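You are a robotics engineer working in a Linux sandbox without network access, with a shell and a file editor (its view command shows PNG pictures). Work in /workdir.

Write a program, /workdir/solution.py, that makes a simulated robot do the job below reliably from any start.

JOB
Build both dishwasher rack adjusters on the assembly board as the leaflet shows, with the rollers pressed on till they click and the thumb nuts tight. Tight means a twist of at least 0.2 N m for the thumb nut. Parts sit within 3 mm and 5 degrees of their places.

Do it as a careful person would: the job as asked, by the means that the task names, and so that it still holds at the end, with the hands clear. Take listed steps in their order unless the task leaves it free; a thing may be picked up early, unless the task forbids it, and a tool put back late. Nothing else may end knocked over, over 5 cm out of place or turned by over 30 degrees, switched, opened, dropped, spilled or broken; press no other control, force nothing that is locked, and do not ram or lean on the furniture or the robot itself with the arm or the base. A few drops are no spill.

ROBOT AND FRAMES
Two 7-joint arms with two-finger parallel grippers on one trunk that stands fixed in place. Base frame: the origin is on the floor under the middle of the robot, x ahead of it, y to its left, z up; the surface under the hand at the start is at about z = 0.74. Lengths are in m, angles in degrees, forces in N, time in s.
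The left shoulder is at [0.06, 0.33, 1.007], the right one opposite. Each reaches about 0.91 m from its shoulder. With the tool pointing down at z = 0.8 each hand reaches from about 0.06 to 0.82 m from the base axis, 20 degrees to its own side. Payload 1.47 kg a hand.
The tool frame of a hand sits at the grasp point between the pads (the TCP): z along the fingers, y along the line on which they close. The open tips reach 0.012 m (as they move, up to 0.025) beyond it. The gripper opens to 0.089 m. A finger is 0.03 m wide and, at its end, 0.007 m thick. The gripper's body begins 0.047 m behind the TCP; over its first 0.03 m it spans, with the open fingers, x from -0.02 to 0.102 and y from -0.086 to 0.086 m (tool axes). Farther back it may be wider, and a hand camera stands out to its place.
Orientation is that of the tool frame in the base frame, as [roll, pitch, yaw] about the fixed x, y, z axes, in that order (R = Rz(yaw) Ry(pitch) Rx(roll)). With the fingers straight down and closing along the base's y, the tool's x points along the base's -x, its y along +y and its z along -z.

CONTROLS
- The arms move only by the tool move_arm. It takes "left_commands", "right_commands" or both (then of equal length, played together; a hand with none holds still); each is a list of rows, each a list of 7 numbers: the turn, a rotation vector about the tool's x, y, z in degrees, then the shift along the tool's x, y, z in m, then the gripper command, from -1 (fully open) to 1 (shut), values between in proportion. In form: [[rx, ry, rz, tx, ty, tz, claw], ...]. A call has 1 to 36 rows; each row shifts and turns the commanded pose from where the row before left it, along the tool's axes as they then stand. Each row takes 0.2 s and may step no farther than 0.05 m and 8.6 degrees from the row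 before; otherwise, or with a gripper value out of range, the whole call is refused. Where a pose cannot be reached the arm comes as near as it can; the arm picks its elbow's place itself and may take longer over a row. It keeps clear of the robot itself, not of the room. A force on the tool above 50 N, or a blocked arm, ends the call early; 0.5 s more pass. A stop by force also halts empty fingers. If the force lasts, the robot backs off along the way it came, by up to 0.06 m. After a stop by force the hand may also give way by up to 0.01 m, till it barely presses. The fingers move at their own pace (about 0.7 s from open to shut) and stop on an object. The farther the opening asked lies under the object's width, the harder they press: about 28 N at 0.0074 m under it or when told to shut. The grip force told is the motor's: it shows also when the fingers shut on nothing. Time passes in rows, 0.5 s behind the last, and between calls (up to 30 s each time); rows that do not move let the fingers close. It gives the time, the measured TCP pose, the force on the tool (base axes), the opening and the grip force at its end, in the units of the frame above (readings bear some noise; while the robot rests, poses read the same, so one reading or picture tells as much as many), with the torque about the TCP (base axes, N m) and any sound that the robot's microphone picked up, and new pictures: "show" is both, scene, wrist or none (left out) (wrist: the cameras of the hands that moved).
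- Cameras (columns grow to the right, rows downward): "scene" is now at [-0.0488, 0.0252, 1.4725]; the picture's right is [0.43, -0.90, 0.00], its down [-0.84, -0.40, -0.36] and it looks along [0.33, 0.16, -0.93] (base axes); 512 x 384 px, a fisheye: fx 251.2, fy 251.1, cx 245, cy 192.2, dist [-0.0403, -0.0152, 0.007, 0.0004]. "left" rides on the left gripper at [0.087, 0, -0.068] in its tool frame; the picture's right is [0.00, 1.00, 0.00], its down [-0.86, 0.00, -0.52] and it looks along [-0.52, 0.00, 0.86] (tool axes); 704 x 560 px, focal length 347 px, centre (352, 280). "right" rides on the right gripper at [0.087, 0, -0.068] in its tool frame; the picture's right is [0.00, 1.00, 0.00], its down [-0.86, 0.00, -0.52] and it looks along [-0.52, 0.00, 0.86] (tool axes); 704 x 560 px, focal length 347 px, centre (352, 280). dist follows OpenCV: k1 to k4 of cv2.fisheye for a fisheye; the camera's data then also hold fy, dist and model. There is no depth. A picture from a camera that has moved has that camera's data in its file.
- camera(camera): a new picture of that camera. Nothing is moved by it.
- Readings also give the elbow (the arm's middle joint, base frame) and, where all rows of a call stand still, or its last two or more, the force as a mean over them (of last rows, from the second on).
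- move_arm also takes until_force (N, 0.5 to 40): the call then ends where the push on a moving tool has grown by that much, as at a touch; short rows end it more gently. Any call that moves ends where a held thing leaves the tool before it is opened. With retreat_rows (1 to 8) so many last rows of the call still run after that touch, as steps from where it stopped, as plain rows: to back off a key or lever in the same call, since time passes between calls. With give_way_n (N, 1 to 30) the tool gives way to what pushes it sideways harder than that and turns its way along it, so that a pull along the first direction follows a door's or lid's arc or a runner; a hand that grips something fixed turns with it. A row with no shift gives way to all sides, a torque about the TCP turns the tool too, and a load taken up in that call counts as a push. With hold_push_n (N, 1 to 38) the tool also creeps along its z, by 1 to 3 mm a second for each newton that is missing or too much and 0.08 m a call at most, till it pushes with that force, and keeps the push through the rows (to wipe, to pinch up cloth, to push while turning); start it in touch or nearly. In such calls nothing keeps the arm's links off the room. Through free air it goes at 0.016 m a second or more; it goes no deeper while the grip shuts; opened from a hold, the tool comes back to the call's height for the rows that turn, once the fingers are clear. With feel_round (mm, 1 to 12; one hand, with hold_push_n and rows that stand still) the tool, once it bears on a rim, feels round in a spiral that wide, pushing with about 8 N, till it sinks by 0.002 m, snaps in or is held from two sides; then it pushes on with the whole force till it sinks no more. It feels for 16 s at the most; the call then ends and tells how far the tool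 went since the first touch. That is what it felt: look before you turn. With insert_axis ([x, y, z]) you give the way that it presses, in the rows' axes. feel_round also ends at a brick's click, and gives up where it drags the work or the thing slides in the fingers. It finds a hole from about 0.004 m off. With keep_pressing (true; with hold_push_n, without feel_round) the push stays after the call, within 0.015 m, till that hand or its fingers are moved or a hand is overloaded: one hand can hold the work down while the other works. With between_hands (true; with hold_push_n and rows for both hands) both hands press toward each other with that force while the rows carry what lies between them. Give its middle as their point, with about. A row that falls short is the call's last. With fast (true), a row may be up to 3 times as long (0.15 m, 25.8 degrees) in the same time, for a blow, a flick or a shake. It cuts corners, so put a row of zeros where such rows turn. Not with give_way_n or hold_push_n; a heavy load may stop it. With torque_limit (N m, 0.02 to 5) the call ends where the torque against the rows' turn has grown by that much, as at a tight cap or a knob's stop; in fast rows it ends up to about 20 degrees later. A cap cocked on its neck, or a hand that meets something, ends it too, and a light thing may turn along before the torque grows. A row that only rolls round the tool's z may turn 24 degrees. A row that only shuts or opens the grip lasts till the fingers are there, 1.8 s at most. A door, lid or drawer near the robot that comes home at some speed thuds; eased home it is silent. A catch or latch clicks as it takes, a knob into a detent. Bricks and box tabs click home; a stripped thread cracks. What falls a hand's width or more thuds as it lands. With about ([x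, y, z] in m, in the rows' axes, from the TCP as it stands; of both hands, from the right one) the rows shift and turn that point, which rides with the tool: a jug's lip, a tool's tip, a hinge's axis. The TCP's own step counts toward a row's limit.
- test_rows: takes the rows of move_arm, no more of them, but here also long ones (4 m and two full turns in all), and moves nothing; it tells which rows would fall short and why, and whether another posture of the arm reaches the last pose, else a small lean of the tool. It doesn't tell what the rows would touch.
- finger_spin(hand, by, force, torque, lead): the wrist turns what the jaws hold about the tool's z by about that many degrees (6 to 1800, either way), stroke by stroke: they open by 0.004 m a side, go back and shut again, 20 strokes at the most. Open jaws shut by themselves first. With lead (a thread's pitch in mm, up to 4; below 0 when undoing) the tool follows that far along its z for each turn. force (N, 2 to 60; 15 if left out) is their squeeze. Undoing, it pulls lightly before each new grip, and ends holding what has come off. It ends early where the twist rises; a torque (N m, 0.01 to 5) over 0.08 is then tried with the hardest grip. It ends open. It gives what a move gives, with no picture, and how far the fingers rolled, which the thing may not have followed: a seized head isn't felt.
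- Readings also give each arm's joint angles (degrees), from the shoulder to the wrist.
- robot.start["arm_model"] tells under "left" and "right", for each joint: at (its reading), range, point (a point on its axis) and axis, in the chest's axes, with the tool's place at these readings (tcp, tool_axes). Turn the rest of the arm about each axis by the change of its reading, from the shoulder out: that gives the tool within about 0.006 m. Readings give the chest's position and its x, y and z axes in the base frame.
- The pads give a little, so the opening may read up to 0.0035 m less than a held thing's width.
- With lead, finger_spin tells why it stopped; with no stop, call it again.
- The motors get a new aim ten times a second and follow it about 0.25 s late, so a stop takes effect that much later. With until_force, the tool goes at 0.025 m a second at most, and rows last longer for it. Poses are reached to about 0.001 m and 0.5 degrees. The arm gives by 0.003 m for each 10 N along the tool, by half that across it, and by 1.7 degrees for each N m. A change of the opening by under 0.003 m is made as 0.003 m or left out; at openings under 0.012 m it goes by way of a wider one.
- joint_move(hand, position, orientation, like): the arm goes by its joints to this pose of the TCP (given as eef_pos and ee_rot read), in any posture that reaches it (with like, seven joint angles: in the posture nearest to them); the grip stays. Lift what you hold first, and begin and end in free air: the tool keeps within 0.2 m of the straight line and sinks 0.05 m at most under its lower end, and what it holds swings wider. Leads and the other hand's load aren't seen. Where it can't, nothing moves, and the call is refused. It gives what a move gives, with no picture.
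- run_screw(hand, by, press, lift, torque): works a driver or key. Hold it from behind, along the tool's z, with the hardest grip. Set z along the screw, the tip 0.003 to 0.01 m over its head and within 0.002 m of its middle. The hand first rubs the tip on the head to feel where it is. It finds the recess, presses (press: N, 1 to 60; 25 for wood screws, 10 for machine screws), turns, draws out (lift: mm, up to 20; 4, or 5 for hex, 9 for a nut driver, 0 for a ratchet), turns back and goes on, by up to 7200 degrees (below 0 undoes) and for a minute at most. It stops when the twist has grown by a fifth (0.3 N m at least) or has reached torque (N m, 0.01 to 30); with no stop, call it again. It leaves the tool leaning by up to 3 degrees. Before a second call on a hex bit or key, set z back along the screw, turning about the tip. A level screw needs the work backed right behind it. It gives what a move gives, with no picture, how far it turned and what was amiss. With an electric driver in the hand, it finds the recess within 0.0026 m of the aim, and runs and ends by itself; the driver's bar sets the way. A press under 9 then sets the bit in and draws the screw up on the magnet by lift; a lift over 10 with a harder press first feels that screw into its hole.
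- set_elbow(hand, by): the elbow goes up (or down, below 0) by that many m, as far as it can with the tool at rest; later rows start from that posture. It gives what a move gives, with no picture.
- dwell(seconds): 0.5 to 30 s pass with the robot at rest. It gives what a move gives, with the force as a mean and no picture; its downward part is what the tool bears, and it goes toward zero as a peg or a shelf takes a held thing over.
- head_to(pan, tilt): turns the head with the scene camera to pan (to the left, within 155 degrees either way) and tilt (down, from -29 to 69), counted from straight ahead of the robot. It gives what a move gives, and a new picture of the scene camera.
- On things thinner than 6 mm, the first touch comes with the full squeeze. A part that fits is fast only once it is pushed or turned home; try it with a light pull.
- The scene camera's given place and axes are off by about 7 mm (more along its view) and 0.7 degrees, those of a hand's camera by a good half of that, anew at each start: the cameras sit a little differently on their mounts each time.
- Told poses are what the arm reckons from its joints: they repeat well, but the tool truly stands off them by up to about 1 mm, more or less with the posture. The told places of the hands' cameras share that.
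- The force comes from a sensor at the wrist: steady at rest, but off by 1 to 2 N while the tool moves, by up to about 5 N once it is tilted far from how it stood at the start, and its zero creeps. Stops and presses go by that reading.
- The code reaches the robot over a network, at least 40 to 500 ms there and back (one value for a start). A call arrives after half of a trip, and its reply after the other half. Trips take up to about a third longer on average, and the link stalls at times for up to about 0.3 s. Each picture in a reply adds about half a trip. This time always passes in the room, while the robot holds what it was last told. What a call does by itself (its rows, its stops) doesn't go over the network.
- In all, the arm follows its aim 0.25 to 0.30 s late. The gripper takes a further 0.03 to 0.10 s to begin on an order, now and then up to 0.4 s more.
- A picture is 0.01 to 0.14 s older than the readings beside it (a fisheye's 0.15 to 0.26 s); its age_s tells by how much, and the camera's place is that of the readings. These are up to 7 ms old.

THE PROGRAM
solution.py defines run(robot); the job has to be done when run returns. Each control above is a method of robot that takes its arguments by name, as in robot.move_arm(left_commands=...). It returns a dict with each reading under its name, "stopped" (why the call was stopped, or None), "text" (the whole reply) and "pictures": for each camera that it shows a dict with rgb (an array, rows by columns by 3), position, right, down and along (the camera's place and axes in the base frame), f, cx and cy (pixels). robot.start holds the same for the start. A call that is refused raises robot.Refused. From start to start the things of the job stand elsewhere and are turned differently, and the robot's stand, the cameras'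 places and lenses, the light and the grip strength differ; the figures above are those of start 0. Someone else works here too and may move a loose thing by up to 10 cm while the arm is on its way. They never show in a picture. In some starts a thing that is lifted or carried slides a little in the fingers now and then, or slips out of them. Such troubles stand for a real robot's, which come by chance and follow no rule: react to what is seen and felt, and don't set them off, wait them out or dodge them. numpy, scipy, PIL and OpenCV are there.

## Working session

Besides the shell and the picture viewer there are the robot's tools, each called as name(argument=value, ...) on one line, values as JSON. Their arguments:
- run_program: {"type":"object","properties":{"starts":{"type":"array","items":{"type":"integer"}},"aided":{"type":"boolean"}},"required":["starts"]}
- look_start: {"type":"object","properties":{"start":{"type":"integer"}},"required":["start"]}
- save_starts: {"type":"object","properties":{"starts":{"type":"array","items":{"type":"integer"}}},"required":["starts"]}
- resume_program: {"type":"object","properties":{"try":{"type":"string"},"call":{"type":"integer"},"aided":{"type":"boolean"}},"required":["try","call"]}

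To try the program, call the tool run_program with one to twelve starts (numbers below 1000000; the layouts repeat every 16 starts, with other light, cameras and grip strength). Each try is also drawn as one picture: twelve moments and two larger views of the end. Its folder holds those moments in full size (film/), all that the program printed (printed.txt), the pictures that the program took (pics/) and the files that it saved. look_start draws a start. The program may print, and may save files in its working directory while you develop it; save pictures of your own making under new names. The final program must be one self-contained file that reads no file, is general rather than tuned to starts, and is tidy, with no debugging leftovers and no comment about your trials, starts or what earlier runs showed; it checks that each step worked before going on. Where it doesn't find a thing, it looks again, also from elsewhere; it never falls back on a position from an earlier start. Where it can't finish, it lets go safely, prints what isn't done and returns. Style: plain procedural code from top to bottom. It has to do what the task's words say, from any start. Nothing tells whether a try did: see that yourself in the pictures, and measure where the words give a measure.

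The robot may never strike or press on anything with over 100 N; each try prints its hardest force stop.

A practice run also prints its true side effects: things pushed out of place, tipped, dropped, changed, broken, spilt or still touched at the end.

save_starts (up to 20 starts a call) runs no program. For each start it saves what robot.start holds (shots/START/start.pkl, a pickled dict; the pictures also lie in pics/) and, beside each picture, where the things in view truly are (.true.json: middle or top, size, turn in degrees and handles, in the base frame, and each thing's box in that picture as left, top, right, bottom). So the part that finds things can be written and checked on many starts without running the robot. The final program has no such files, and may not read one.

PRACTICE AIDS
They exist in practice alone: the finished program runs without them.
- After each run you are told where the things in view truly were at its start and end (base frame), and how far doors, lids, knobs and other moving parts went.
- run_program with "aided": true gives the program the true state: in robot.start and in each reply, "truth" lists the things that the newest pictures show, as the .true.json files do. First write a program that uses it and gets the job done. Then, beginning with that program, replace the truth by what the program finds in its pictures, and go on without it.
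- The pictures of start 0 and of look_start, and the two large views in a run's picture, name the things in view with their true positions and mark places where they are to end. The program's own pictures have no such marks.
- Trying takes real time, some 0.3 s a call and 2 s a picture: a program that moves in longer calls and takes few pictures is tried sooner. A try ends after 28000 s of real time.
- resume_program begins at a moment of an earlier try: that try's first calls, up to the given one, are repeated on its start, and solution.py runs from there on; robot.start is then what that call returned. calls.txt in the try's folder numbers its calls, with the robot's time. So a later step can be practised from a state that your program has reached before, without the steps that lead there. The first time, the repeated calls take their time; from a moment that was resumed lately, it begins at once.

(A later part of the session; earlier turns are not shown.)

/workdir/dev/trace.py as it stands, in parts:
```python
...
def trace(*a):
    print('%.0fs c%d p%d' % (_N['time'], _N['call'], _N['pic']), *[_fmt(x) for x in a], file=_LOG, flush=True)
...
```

run_program(starts=[33,34,37,38,39,42,43,45])

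```text
start 33: the program ran to its end; ended at 606 s after 307 calls; force stops 0; side effects: none; picture: runs/025_start33/film.png
truly, at the start (base frame, m): assembly board middle [0.727, -0.092, 0.755], turned -90.0 degrees; adjuster carrier middle [0.771, 0.218, 0.762], turned -90.0 degrees; toothed slider middle [0.731, 0.294, 0.751], turned -90.0 degrees; ratchet pawl middle [0.755, 0.137, 0.751], turned -90.0 degrees; button spring middle [0.701, 0.134, 0.749], turned -90.0 degrees; adjuster button middle [0.653, 0.134, 0.752], turned -90.0 degrees; adjuster cover middle [0.617, 0.23, 0.752], turned -90.0 degrees; adjuster carrier middle [0.771, -0.402, 0.762], turned -90.0 degrees; toothed slider middle [0.731, -0.326, 0.751], turned -90.0 degrees; ratchet pawl middle [0.755, -0.482, 0.751], turned -90.0 degrees; button spring middle [0.701, -0.486, 0.749], turned -90.0 degrees; adjuster button middle [0.653, -0.486, 0.752], turned -90.0 degrees; adjuster cover middle [0.617, -0.39, 0.752], turned -90.0 degrees; rail roller middle [0.651, 0.298, 0.752], turned -90.0 degrees; thumb nut middle [0.606, 0.128, 0.756], turned -90.0 degrees; rail roller middle [0.586, 0.298, 0.752], turned -90.0 degrees
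truly, at the end (base frame, m): assembly board middle [0.727, -0.092, 0.755], turned -90.0 degrees; adjuster carrier middle [0.772, 0.218, 0.762], turned -90.0 degrees; toothed slider middle [0.732, 0.294, 0.751], turned -90.0 degrees; adjuster button middle [0.654, 0.134, 0.752], turned -90.0 degrees; adjuster cover middle [0.624, 0.212, 0.752], turned -92.0 degrees; adjuster carrier middle [0.766, -0.405, 0.762], turned -90.0 degrees; toothed slider middle [0.726, -0.329, 0.751], turned -90.0 degrees; ratchet pawl middle [0.738, -0.467, 0.751], turned -175.0 degrees; button spring middle [0.708, -0.45, 0.749], turned -88.0 degrees; adjuster button middle [0.647, -0.488, 0.752], turned -90.0 degrees; adjuster cover middle [0.612, -0.392, 0.752], turned -90.0 degrees; rail roller middle [0.715, 0.158, 0.752], turned -99.0 degrees; thumb nut middle [0.639, 0.3, 0.756], turned 138.0 degrees; rail roller middle [0.587, 0.298, 0.752], turned -90.0 degrees; thumb nut middle [0.57, 0.162, 0.756], turned -90.0 degrees; rail roller middle [0.646, -0.324, 0.752], turned -90.0 degrees
Both adjusters are built.

start 34: the program ran to its end; ended at 1394 s after 684 calls; force stops 0; side effects: none; picture: runs/025_start34/film.png
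truly, at the start (base frame, m): assembly board middle [0.692, 0.014, 0.755], turned -90.0 degrees; adjuster carrier middle [0.736, 0.337, 0.762], turned -89.0 degrees; toothed slider middle [0.695, 0.412, 0.751], turned -89.0 degrees; ratchet pawl middle [0.722, 0.256, 0.751], turned -89.0 degrees; button spring middle [0.668, 0.252, 0.749], turned -89.0 degrees; adjuster button middle [0.62, 0.251, 0.752], turned -89.0 degrees; adjuster cover middle [0.582, 0.347, 0.752], turned -89.0 degrees; adjuster carrier middle [0.736, -0.303, 0.762], turned -91.0 degrees; toothed slider middle [0.697, -0.226, 0.751], turned -91.0 degrees; ratchet pawl middle [0.719, -0.383, 0.751], turned -91.0 degrees; button spring middle [0.665, -0.385, 0.749], turned -91.0 degrees; adjuster button middle [0.617, -0.385, 0.752], turned -91.0 degrees; adjuster cover middle [0.582, -0.288, 0.752], turned -91.0 degrees; rail roller middle [0.615, 0.415, 0.752], turned -89.0 degrees; thumb nut middle [0.573, 0.245, 0.756], turned -89.0 degrees; rail roller middle [0.55, 0.414, 0.752], turned -89.0 degrees
truly, at the end (base frame, m): assembly board middle [0.692, 0.014, 0.755], turned -90.0 degrees; adjuster carrier middle [0.736, 0.337, 0.762], turned -89.0 degrees; toothed slider middle [0.65, 0.396, 0.751], turned -9.0 degrees; adjuster button middle [0.62, 0.251, 0.752], turned -89.0 degrees; adjuster cover middle [0.602, 0.335, 0.752], turned -179.0 degrees; adjuster carrier middle [0.587, -0.321, 0.779], turned -71.0 degrees; toothed slider middle [0.698, -0.226, 0.751], turned -91.0 degrees; ratchet pawl middle [0.6, -0.359, 0.755], turned 28.0 degrees; button spring middle [0.622, -0.352, 0.75], turned -150.0 degrees; adjuster button middle [0.61, -0.386, 0.752], turned -89.0 degrees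; adjuster cover middle [0.575, -0.28, 0.752], turned -88.0 degrees; rail roller middle [0.686, 0.261, 0.752], turned -105.0 degrees; thumb nut middle [0.573, 0.245, 0.756], turned -89.0 degrees; rail roller middle [0.55, 0.414, 0.752], turned -89.0 degrees; thumb nut middle [0.535, 0.278, 0.756], turned -89.0 degrees; rail roller middle [0.617, -0.218, 0.752], turned -90.0 degrees
Both adjusters are built.

start 37: the program ran to its end; ended at 1118 s after 554 calls; force stops 0; side effects: none; picture: runs/025_start37/film.png
truly, at the start (base frame, m): assembly board middle [0.727, -0.021, 0.755], turned -90.0 degrees; adjuster carrier middle [0.771, 0.288, 0.762], turned -90.0 degrees; toothed slider middle [0.731, 0.364, 0.751], turned -90.0 degrees; ratchet pawl middle [0.755, 0.208, 0.751], turned -90.0 degrees; button spring middle [0.701, 0.204, 0.749], turned -90.0 degrees; adjuster button middle [0.653, 0.204, 0.752], turned -90.0 degrees; adjuster cover middle [0.617, 0.3, 0.752], turned -90.0 degrees; adjuster carrier middle [0.771, -0.331, 0.762], turned -90.0 degrees; toothed slider middle [0.731, -0.255, 0.751], turned -90.0 degrees; ratchet pawl middle [0.755, -0.412, 0.751], turned -90.0 degrees; button spring middle [0.701, -0.415, 0.749], turned -90.0 degrees; adjuster button middle [0.653, -0.415, 0.752], turned -90.0 degrees; adjuster cover middle [0.617, -0.319, 0.752], turned -90.0 degrees; rail roller middle [0.651, 0.368, 0.752], turned -90.0 degrees; thumb nut middle [0.606, 0.198, 0.756], turned -90.0 degrees; rail roller middle [0.586, 0.368, 0.752], turned -90.0 degrees
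truly, at the end (base frame, m): assembly board middle [0.727, -0.021, 0.755], turned -90.0 degrees; adjuster carrier middle [0.774, 0.289, 0.762], turned -93.0 degrees; toothed slider middle [0.74, 0.376, 0.751], turned -71.0 degrees; adjuster cover middle [0.617, 0.3, 0.752], turned -90.0 degrees; adjuster carrier middle [0.772, -0.331, 0.762], turned -90.0 degrees; toothed slider middle [0.732, -0.256, 0.751], turned -89.0 degrees; button spring middle [0.591, -0.272, 0.749], turned -112.0 degrees; adjuster button middle [0.654, -0.415, 0.752], turned -90.0 degrees; adjuster cover middle [0.617, -0.351, 0.752], turned 179.0 degrees; rail roller middle [0.672, 0.238, 0.752], turned -135.0 degrees; rail roller middle [0.586, 0.368, 0.752], turned -90.0 degrees; rail roller middle [0.7, -0.401, 0.755], turned -60.0 degrees; thumb nut middle [0.668, -0.295, 0.756], turned 42.0 degrees; rail roller middle [0.632, -0.251, 0.752], turned -76.0 degrees; thumb nut middle [0.57, -0.387, 0.756], turned -90.0 degrees; teal parts tray middle [0.702, -0.331, 0.747], turned -90.0 degrees
Both adjusters are built.

start 38: the program ran to its end; ended at 917 s after 474 calls; force stops 0; side effects: none; picture: runs/025_start38/film.png
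truly, at the start (base frame, m): assembly board middle [0.692, 0.014, 0.755], turned -90.0 degrees; adjuster carrier middle [0.74, 0.331, 0.762], turned -89.0 degrees; toothed slider middle [0.699, 0.406, 0.751], turned -89.0 degrees; ratchet pawl middle [0.725, 0.25, 0.751], turned -89.0 degrees; button spring middle [0.672, 0.245, 0.749], turned -89.0 degrees; adjuster button middle [0.624, 0.245, 0.752], turned -89.0 degrees; adjuster cover middle [0.586, 0.34, 0.752], turned -89.0 degrees; adjuster carrier middle [0.736, -0.296, 0.762], turned -90.0 degrees; toothed slider middle [0.696, -0.22, 0.751], turned -90.0 degrees; ratchet pawl middle [0.72, -0.376, 0.751], turned -90.0 degrees; button spring middle [0.666, -0.38, 0.749], turned -90.0 degrees; adjuster button middle [0.618, -0.38, 0.752], turned -90.0 degrees; adjuster cover middle [0.582, -0.284, 0.752], turned -90.0 degrees; rail roller middle [0.619, 0.409, 0.752], turned -89.0 degrees; thumb nut middle [0.577, 0.238, 0.756], turned -89.0 degrees; rail roller middle [0.554, 0.408, 0.752], turned -89.0 degrees
truly, at the end (base frame, m): assembly board middle [0.692, 0.014, 0.755], turned -90.0 degrees; adjuster carrier middle [0.729, 0.33, 0.762], turned -89.0 degrees; toothed slider middle [0.699, 0.406, 0.751], turned -89.0 degrees; ratchet pawl middle [0.725, 0.249, 0.751], turned -89.0 degrees; adjuster cover middle [0.586, 0.34, 0.752], turned -89.0 degrees; adjuster carrier middle [0.736, -0.296, 0.762], turned -90.0 degrees; toothed slider middle [0.708, -0.143, 0.767], turned -90.0 degrees; ratchet pawl middle [0.701, -0.376, 0.751], turned 147.0 degrees; button spring middle [0.666, -0.38, 0.749], turned -90.0 degrees; adjuster button middle [0.618, -0.38, 0.752], turned -90.0 degrees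; adjuster cover middle [0.582, -0.284, 0.752], turned -90.0 degrees; rail roller middle [0.619, 0.408, 0.752], turned -89.0 degrees; rail roller middle [0.554, 0.407, 0.752], turned -89.0 degrees; thumb nut middle [0.539, 0.271, 0.756], turned -89.0 degrees; rail roller middle [0.677, -0.225, 0.752], turned -13.0 degrees; thumb nut middle [0.571, -0.386, 0.756], turned -90.0 degrees
Both adjusters are built.

start 39: the program ran to its end; ended at 1018 s after 541 calls; force stops 0; side effects: none; picture: runs/025_start39/film.png
truly, at the start (base frame, m): assembly board middle [0.692, 0.085, 0.755], turned -90.0 degrees; adjuster carrier middle [0.742, 0.394, 0.762], turned -90.0 degrees; toothed slider middle [0.703, 0.47, 0.751], turned -90.0 degrees; ratchet pawl middle [0.726, 0.313, 0.751], turned -90.0 degrees; button spring middle [0.672, 0.31, 0.749], turned -90.0 degrees; adjuster button middle [0.624, 0.31, 0.752], turned -90.0 degrees; adjuster cover middle [0.588, 0.407, 0.752], turned -90.0 degrees; adjuster carrier middle [0.741, -0.224, 0.762], turned -88.0 degrees; toothed slider middle [0.699, -0.15, 0.751], turned -88.0 degrees; ratchet pawl middle [0.822, -0.322, 0.751], turned -136.0 degrees; button spring middle [0.67, -0.325, 0.749], turned -28.0 degrees; adjuster button middle [0.625, -0.312, 0.752], turned -88.0 degrees; adjuster cover middle [0.587, -0.217, 0.752], turned -88.0 degrees; rail roller middle [0.623, 0.474, 0.752], turned -90.0 degrees; thumb nut middle [0.577, 0.305, 0.756], turned -90.0 degrees; rail roller middle [0.558, 0.475, 0.752], turned -90.0 degrees
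truly, at the end (base frame, m): assembly board middle [0.692, 0.085, 0.755], turned -90.0 degrees; adjuster carrier middle [0.724, 0.387, 0.762], turned -93.0 degrees; toothed slider middle [0.681, 0.462, 0.751], turned -92.0 degrees; ratchet pawl middle [0.701, 0.305, 0.751], turned -93.0 degrees; button spring middle [0.671, 0.327, 0.749], turned -26.0 degrees; adjuster button middle [0.62, 0.292, 0.752], turned -90.0 degrees; adjuster cover middle [0.565, 0.402, 0.752], turned -92.0 degrees; adjuster carrier middle [0.741, -0.224, 0.762], turned -88.0 degrees; toothed slider middle [0.683, -0.028, 0.767], turned -91.0 degrees; button spring middle [0.67, -0.325, 0.749], turned -28.0 degrees; adjuster button middle [0.625, -0.312, 0.752], turned -88.0 degrees; adjuster cover middle [0.61, -0.185, 0.752], turned -77.0 degrees; rail roller middle [0.601, 0.469, 0.752], turned -92.0 degrees; thumb nut middle [0.603, 0.337, 0.756], turned 13.0 degrees; rail roller middle [0.536, 0.471, 0.752], turned -92.0 degrees; thumb nut middle [0.509, 0.334, 0.756], turned -94.0 degrees
Both adjusters are built.

start 42: the program ran to its end; ended at 866 s after 389 calls; force stops 0; side effects: none; picture: runs/025_start42/film.png
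truly, at the start (base frame, m): assembly board middle [0.692, 0.156, 0.755], turned -90.0 degrees; adjuster carrier middle [0.743, 0.47, 0.762], turned -92.0 degrees; toothed slider middle [0.705, 0.547, 0.751], turned -92.0 degrees; ratchet pawl middle [0.724, 0.39, 0.751], turned -92.0 degrees; button spring middle [0.67, 0.388, 0.749], turned -92.0 degrees; adjuster button middle [0.622, 0.39, 0.752], turned -92.0 degrees; adjuster cover middle [0.589, 0.487, 0.752], turned -92.0 degrees; adjuster carrier middle [0.736, -0.154, 0.762], turned -90.0 degrees; toothed slider middle [0.696, -0.078, 0.751], turned -90.0 degrees; ratchet pawl middle [0.72, -0.235, 0.751], turned -90.0 degrees; button spring middle [0.666, -0.238, 0.749], turned -90.0 degrees; adjuster button middle [0.618, -0.238, 0.752], turned -90.0 degrees; adjuster cover middle [0.582, -0.142, 0.752], turned -90.0 degrees; rail roller middle [0.626, 0.554, 0.752], turned -92.0 degrees; thumb nut middle [0.575, 0.386, 0.756], turned -92.0 degrees; rail roller middle [0.561, 0.556, 0.752], turned -92.0 degrees
truly, at the end (base frame, m): assembly board middle [0.692, 0.156, 0.755], turned -90.0 degrees; adjuster carrier middle [0.743, 0.447, 0.762], turned -91.0 degrees; toothed slider middle [0.707, 0.541, 0.751], turned -60.0 degrees; ratchet pawl middle [0.724, 0.39, 0.751], turned -92.0 degrees; button spring middle [0.67, 0.388, 0.749], turned -92.0 degrees; adjuster button middle [0.622, 0.39, 0.752], turned -92.0 degrees; adjuster cover middle [0.589, 0.487, 0.752], turned -92.0 degrees; adjuster carrier middle [0.736, -0.154, 0.762], turned -90.0 degrees; toothed slider middle [0.696, -0.078, 0.751], turned -90.0 degrees; ratchet pawl middle [0.72, -0.235, 0.751], turned -90.0 degrees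; button spring middle [0.642, -0.262, 0.75], turned -108.0 degrees; adjuster button middle [0.607, -0.204, 0.752], turned -90.0 degrees; adjuster cover middle [0.582, -0.142, 0.752], turned -90.0 degrees; rail roller middle [0.626, 0.554, 0.752], turned -92.0 degrees; thumb nut middle [0.592, 0.427, 0.756], turned 165.0 degrees; rail roller middle [0.561, 0.556, 0.752], turned -92.0 degrees
Both adjusters are built.

start 43: the program ran to its end; ended at 2009 s after 825 calls; force stops 0; side effects: adj cover0 is still touched; picture: runs/025_start43/film.png
truly, at the start (base frame, m): assembly board middle [0.692, -0.057, 0.755], turned -90.0 degrees; adjuster carrier middle [0.736, 0.253, 0.762], turned -90.0 degrees; toothed slider middle [0.696, 0.329, 0.751], turned -90.0 degrees; ratchet pawl middle [0.72, 0.172, 0.751], turned -90.0 degrees; button spring middle [0.666, 0.169, 0.749], turned -90.0 degrees; adjuster button middle [0.618, 0.169, 0.752], turned -90.0 degrees; adjuster cover middle [0.582, 0.265, 0.752], turned -90.0 degrees; adjuster carrier middle [0.736, -0.366, 0.762], turned -90.0 degrees; toothed slider middle [0.696, -0.291, 0.751], turned -90.0 degrees; ratchet pawl middle [0.72, -0.447, 0.751], turned -90.0 degrees; button spring middle [0.664, -0.472, 0.749], turned -89.0 degrees; adjuster button middle [0.618, -0.45, 0.752], turned -90.0 degrees; adjuster cover middle [0.582, -0.354, 0.752], turned -90.0 degrees; rail roller middle [0.616, 0.333, 0.752], turned -90.0 degrees; thumb nut middle [0.571, 0.163, 0.756], turned -90.0 degrees; rail roller middle [0.551, 0.333, 0.752], turned -90.0 degrees
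truly, at the end (base frame, m): assembly board middle [0.692, -0.057, 0.755], turned -90.0 degrees; adjuster carrier middle [0.736, 0.253, 0.762], turned -90.0 degrees; ratchet pawl middle [0.719, 0.171, 0.751], turned -91.0 degrees; button spring middle [0.691, 0.191, 0.749], turned 17.0 degrees; adjuster button middle [0.81, 0.338, 0.753], turned -70.0 degrees; adjuster cover middle [0.558, 0.275, 0.924], turned 0.0 degrees; adjuster carrier middle [0.736, -0.366, 0.762], turned -90.0 degrees; toothed slider middle [0.696, -0.29, 0.751], turned -90.0 degrees; ratchet pawl middle [0.713, -0.44, 0.751], turned -1.0 degrees; button spring middle [0.664, -0.471, 0.749], turned -89.0 degrees; adjuster button middle [0.617, -0.451, 0.752], turned -90.0 degrees; adjuster cover middle [0.582, -0.354, 0.752], turned -90.0 degrees; rail roller middle [0.616, 0.332, 0.752], turned -90.0 degrees; thumb nut middle [0.568, 0.163, 0.756], turned -81.0 degrees; rail roller middle [0.551, 0.333, 0.752], turned -90.0 degrees; thumb nut middle [0.532, 0.197, 0.756], turned -91.0 degrees
Both adjusters are built.

start 45: the program ran to its end; ended at 581 s after 295 calls; force stops 0; side effects: none; picture: runs/025_start45/film.png
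truly, at the start (base frame, m): assembly board middle [0.692, 0.014, 0.755], turned -90.0 degrees; adjuster carrier middle [0.736, 0.324, 0.762], turned -90.0 degrees; toothed slider middle [0.696, 0.4, 0.751], turned -90.0 degrees; ratchet pawl middle [0.72, 0.243, 0.751], turned -90.0 degrees; button spring middle [0.666, 0.24, 0.749], turned -90.0 degrees; adjuster button middle [0.618, 0.24, 0.752], turned -90.0 degrees; adjuster cover middle [0.582, 0.336, 0.752], turned -90.0 degrees; adjuster carrier middle [0.736, -0.296, 0.762], turned -90.0 degrees; toothed slider middle [0.696, -0.22, 0.751], turned -90.0 degrees; ratchet pawl middle [0.72, -0.376, 0.751], turned -90.0 degrees; button spring middle [0.803, -0.397, 0.749], turned -43.0 degrees; adjuster button middle [0.618, -0.38, 0.752], turned -90.0 degrees; adjuster cover middle [0.582, -0.284, 0.752], turned -90.0 degrees; rail roller middle [0.616, 0.404, 0.752], turned -90.0 degrees; thumb nut middle [0.571, 0.234, 0.756], turned -90.0 degrees; rail roller middle [0.551, 0.404, 0.752], turned -90.0 degrees
truly, at the end (base frame, m): assembly board middle [0.692, 0.014, 0.755], turned -90.0 degrees; adjuster carrier middle [0.736, 0.324, 0.762], turned -90.0 degrees; toothed slider middle [0.696, 0.401, 0.751], turned -93.0 degrees; adjuster cover middle [0.582, 0.336, 0.752], turned -90.0 degrees; adjuster carrier middle [0.742, -0.298, 0.762], turned -91.0 degrees; toothed slider middle [0.696, -0.226, 0.751], turned -75.0 degrees; ratchet pawl middle [0.649, -0.352, 0.751], turned -56.0 degrees; adjuster button middle [0.618, -0.38, 0.752], turned -90.0 degrees; adjuster cover middle [0.612, -0.286, 0.752], turned -180.0 degrees; rail roller middle [0.656, 0.382, 0.752], turned -111.0 degrees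; rail roller middle [0.551, 0.404, 0.752], turned -90.0 degrees; rail roller middle [0.617, -0.217, 0.752], turned -89.0 degrees; thumb nut middle [0.571, -0.386, 0.756], turned -90.0 degrees; rail roller middle [0.551, -0.216, 0.752], turned -90.0 degrees; thumb nut middle [0.534, -0.352, 0.756], turned -90.0 degrees; green parts tray middle [0.666, 0.324, 0.747], turned -90.0 degrees
Both adjusters are built.
```

```bash
cd /workdir/runs; cat > /workdir/dev/dr.py <<'E'
import glob,sys
for d in sorted(glob.glob(sys.argv[1]+'_*')):
    out=[];n=m=r=na=0
    for l in open(d+'/trace.txt'):
        s=l.split(' ',3)[-1].strip()
        if s.startswith('=== drop'): name=s[9:]; n=m=r=na=0; p=l.split()[2]
        n+=s.startswith('examined'); m+=s.startswith('pinch'); r+=s.startswith('## make room'); na+=s.startswith('## not arr')
        if s.startswith('## result'): out.append('%s@%s e%d p%d%s%s %s'%(name,p,n,m,' room%d'%r if r else '',' NA%d'%na if na else '',' '.join(s.split()[3:])))
        if s.startswith('## no plan'): out.append(name+'@'+p+' noplan')
        if s.startswith('## stopped') or 'Error' in l: out.append(s[:80])
    print(d,' | '.join(out))
E
python ../dev/dr.py 025
```

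```text
025_start33 right pawl@p18 e2 p1 ok | right spring@p28 e1 p0 ok | right slider@p37 noplan | left roller@p42 e1 p0 ok | left nut@p48 e4 p3 ok | left cover@p66 e1 p0 ok
025_start34 right pawl@p18 e12 p13 room1 NA2 MISSING | right spring@p68 e8 p1 MISSING | right button@p119 noplan | left slider@p124 e3 p2 ok | left roller@p138 e1 p0 ok | left cover@p144 e2 p1 ok
025_start37 left button@p18 e1 p0 ok | left roller@p24 e5 p4 ok | left slider@p46 e1 p0 ok | right spring@p52 e6 p8 room3 ok | right nut@p81 e3 p2 ok | right cover@p95 e2 p1 ok
025_start38 right slider@p18 e1 p0 ok | right pawl@p24 e1 p0 ok | right roller@p30 e2 p1 ok | left spring@p40 e1 p0 MISSING | left button@p99 e1 p0 NA2 MISSING | left carrier@p134 e2 p1 ok
025_start39 left spring@p18 e3 p2 ok | left button@p32 e1 p0 ok | left nut@p38 e12 p12 MISSING | right slider@p88 e1 p0 ok | right roller@p94 e1 p0 ok | right cover@p100 e1 p0 ok
025_start42 right roller@p18 e2 p1 ok | right button@p28 e2 p1 ok | right spring@p41 e2 p0 ok | left nut@p64 e3 p2 ok | left slider@p78 e2 p1 ok | left carrier@p88 e1 p0 ok
025_start43 right roller@p18 e2 p1 ok | right pawl@p28 e2 p1 ok | right nut@p38 e7 p6 ok | left button@p68 e10 p3 MISSING | left spring@p148 e3 p2 ok | left cover@p162 e4 p4 MISSING
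025_start45 left nut@p18 e1 p0 ok | left button@p24 e1 p0 ok | left roller@p30 e1 p0 ok | right slider@p36 e2 p1 ok | right pawl@p46 e3 p2 ok | right cover@p60 e2 p1 ok
```

```bash
cd /workdir/dev; ls -la; cat mk.sh; wc -l *.py
```

```text
total 53388
drwxr-xr-x 3 agent agent     4096 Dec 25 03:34 .
drwxr-xr-x 7 agent agent     4096 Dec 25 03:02 ..
-rw-r--r-- 1 agent agent     9207 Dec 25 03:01 a_geom.py
-rw-r--r-- 1 agent agent      405 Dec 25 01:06 all.py
-rw-r--r-- 1 agent agent     7143 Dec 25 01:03 b_fit.py
-rw-r--r-- 1 agent agent 54426686 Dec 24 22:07 ba.pkl
-rw-r--r-- 1 agent agent     4244 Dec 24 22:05 ba.py
-rw-r--r-- 1 agent agent     1734 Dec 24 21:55 base.py
-rw-r--r-- 1 agent agent     8487 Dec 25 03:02 c_move.py
-rw-r--r-- 1 agent agent      673 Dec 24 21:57 cam.py
-rw-r--r-- 1 agent agent     7492 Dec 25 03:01 d_see.py
-rw-r--r-- 1 agent agent     2750 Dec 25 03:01 dbg.py
-rw-r--r-- 1 agent agent      694 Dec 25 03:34 dr.py
-rw-r--r-- 1 agent agent     7698 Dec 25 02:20 e_setup.py
-rw-r--r-- 1 agent agent    16168 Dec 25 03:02 f2_stray.py
-rw-r--r-- 1 agent agent     8895 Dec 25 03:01 f_grasp.py
-rw-r--r-- 1 agent agent    13933 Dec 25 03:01 g_place.py
-rw-r--r-- 1 agent agent     3689 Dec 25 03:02 h_run.py
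-rw-r--r-- 1 agent agent      664 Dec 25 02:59 lw.py
-rwxr-xr-x 1 agent agent      516 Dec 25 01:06 mk.sh
-rw-r--r-- 1 agent agent      958 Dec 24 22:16 o1.txt
-rw-r--r-- 1 agent agent     1764 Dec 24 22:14 o2.txt
drwxr-xr-x 3 agent agent     4096 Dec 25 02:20 old
-rw-r--r-- 1 agent agent    28256 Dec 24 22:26 old_solution_005.txt
-rw-r--r-- 1 agent agent     1448 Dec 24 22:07 ortho.py
-rw-r--r-- 1 agent agent      574 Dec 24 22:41 show.py
-rw-r--r-- 1 agent agent      900 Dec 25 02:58 sk.py
-rw-r--r-- 1 agent agent     1711 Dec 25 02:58 st.py
-rw-r--r-- 1 agent agent      134 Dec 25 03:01 sub.py
-rw-r--r-- 1 agent agent      918 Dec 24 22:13 t1.py
-rw-r--r-- 1 agent agent     3834 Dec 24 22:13 t2.py
-rw-r--r-- 1 agent agent     1941 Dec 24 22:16 t3.py
-rw-r--r-- 1 agent agent     2912 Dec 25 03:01 trace.py
-rw-r--r-- 1 agent agent     1470 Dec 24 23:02 x1.py
-rw-r--r-- 1 agent agent     1103 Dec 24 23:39 x2.py
-rw-r--r-- 1 agent agent      502 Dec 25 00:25 x3.py
-rw-r--r-- 1 agent agent     1994 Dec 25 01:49 xdrop.py
-rw-r--r-- 1 agent agent     1105 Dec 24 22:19 z_test.py
#!/bin/bash
set -e
# mk.sh [state.pkl [extra.py]]
cd /workdir/dev
cat a_geom.py b_fit.py c_move.py d_see.py e_setup.py f_grasp.py f2_stray.py g_place.py h_run.py trace.py > ../solution.py
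if [ -n "$1" ] && [ "$1" != "-" ]; then test -f /workdir/runs/$1 || { echo "BAD CHECKPOINT"; echo "raise SystemExit" > ../solution.py; exit 1; }; echo "_STATE = '$(base64 -w0 /workdir/runs/$1)'" >> ../solution.py; fi
if [ -n "$2" ]; then cat $2 >> ../solution.py; fi
python -m py_compile ../solution.py && rm -rf ../__pycache__
   213 a_geom.py
     6 all.py
   132 b_fit.py
    85 ba.py
    43 base.py
   203 c_move.py
    16 cam.py
   145 d_see.py
    43 dbg.py
    11 dr.py
   150 e_setup.py
   294 f2_stray.py
   175 f_grasp.py
   281 g_place.py
    97 h_run.py
    13 lw.py
    27 ortho.py
    11 show.py
    15 sk.py
    25 st.py
     2 sub.py
    17 t1.py
    42 t2.py
    26 t3.py
    61 trace.py
    23 x1.py
    20 x2.py
     9 x3.py
    32 xdrop.py
    25 z_test.py
  2242 total
```

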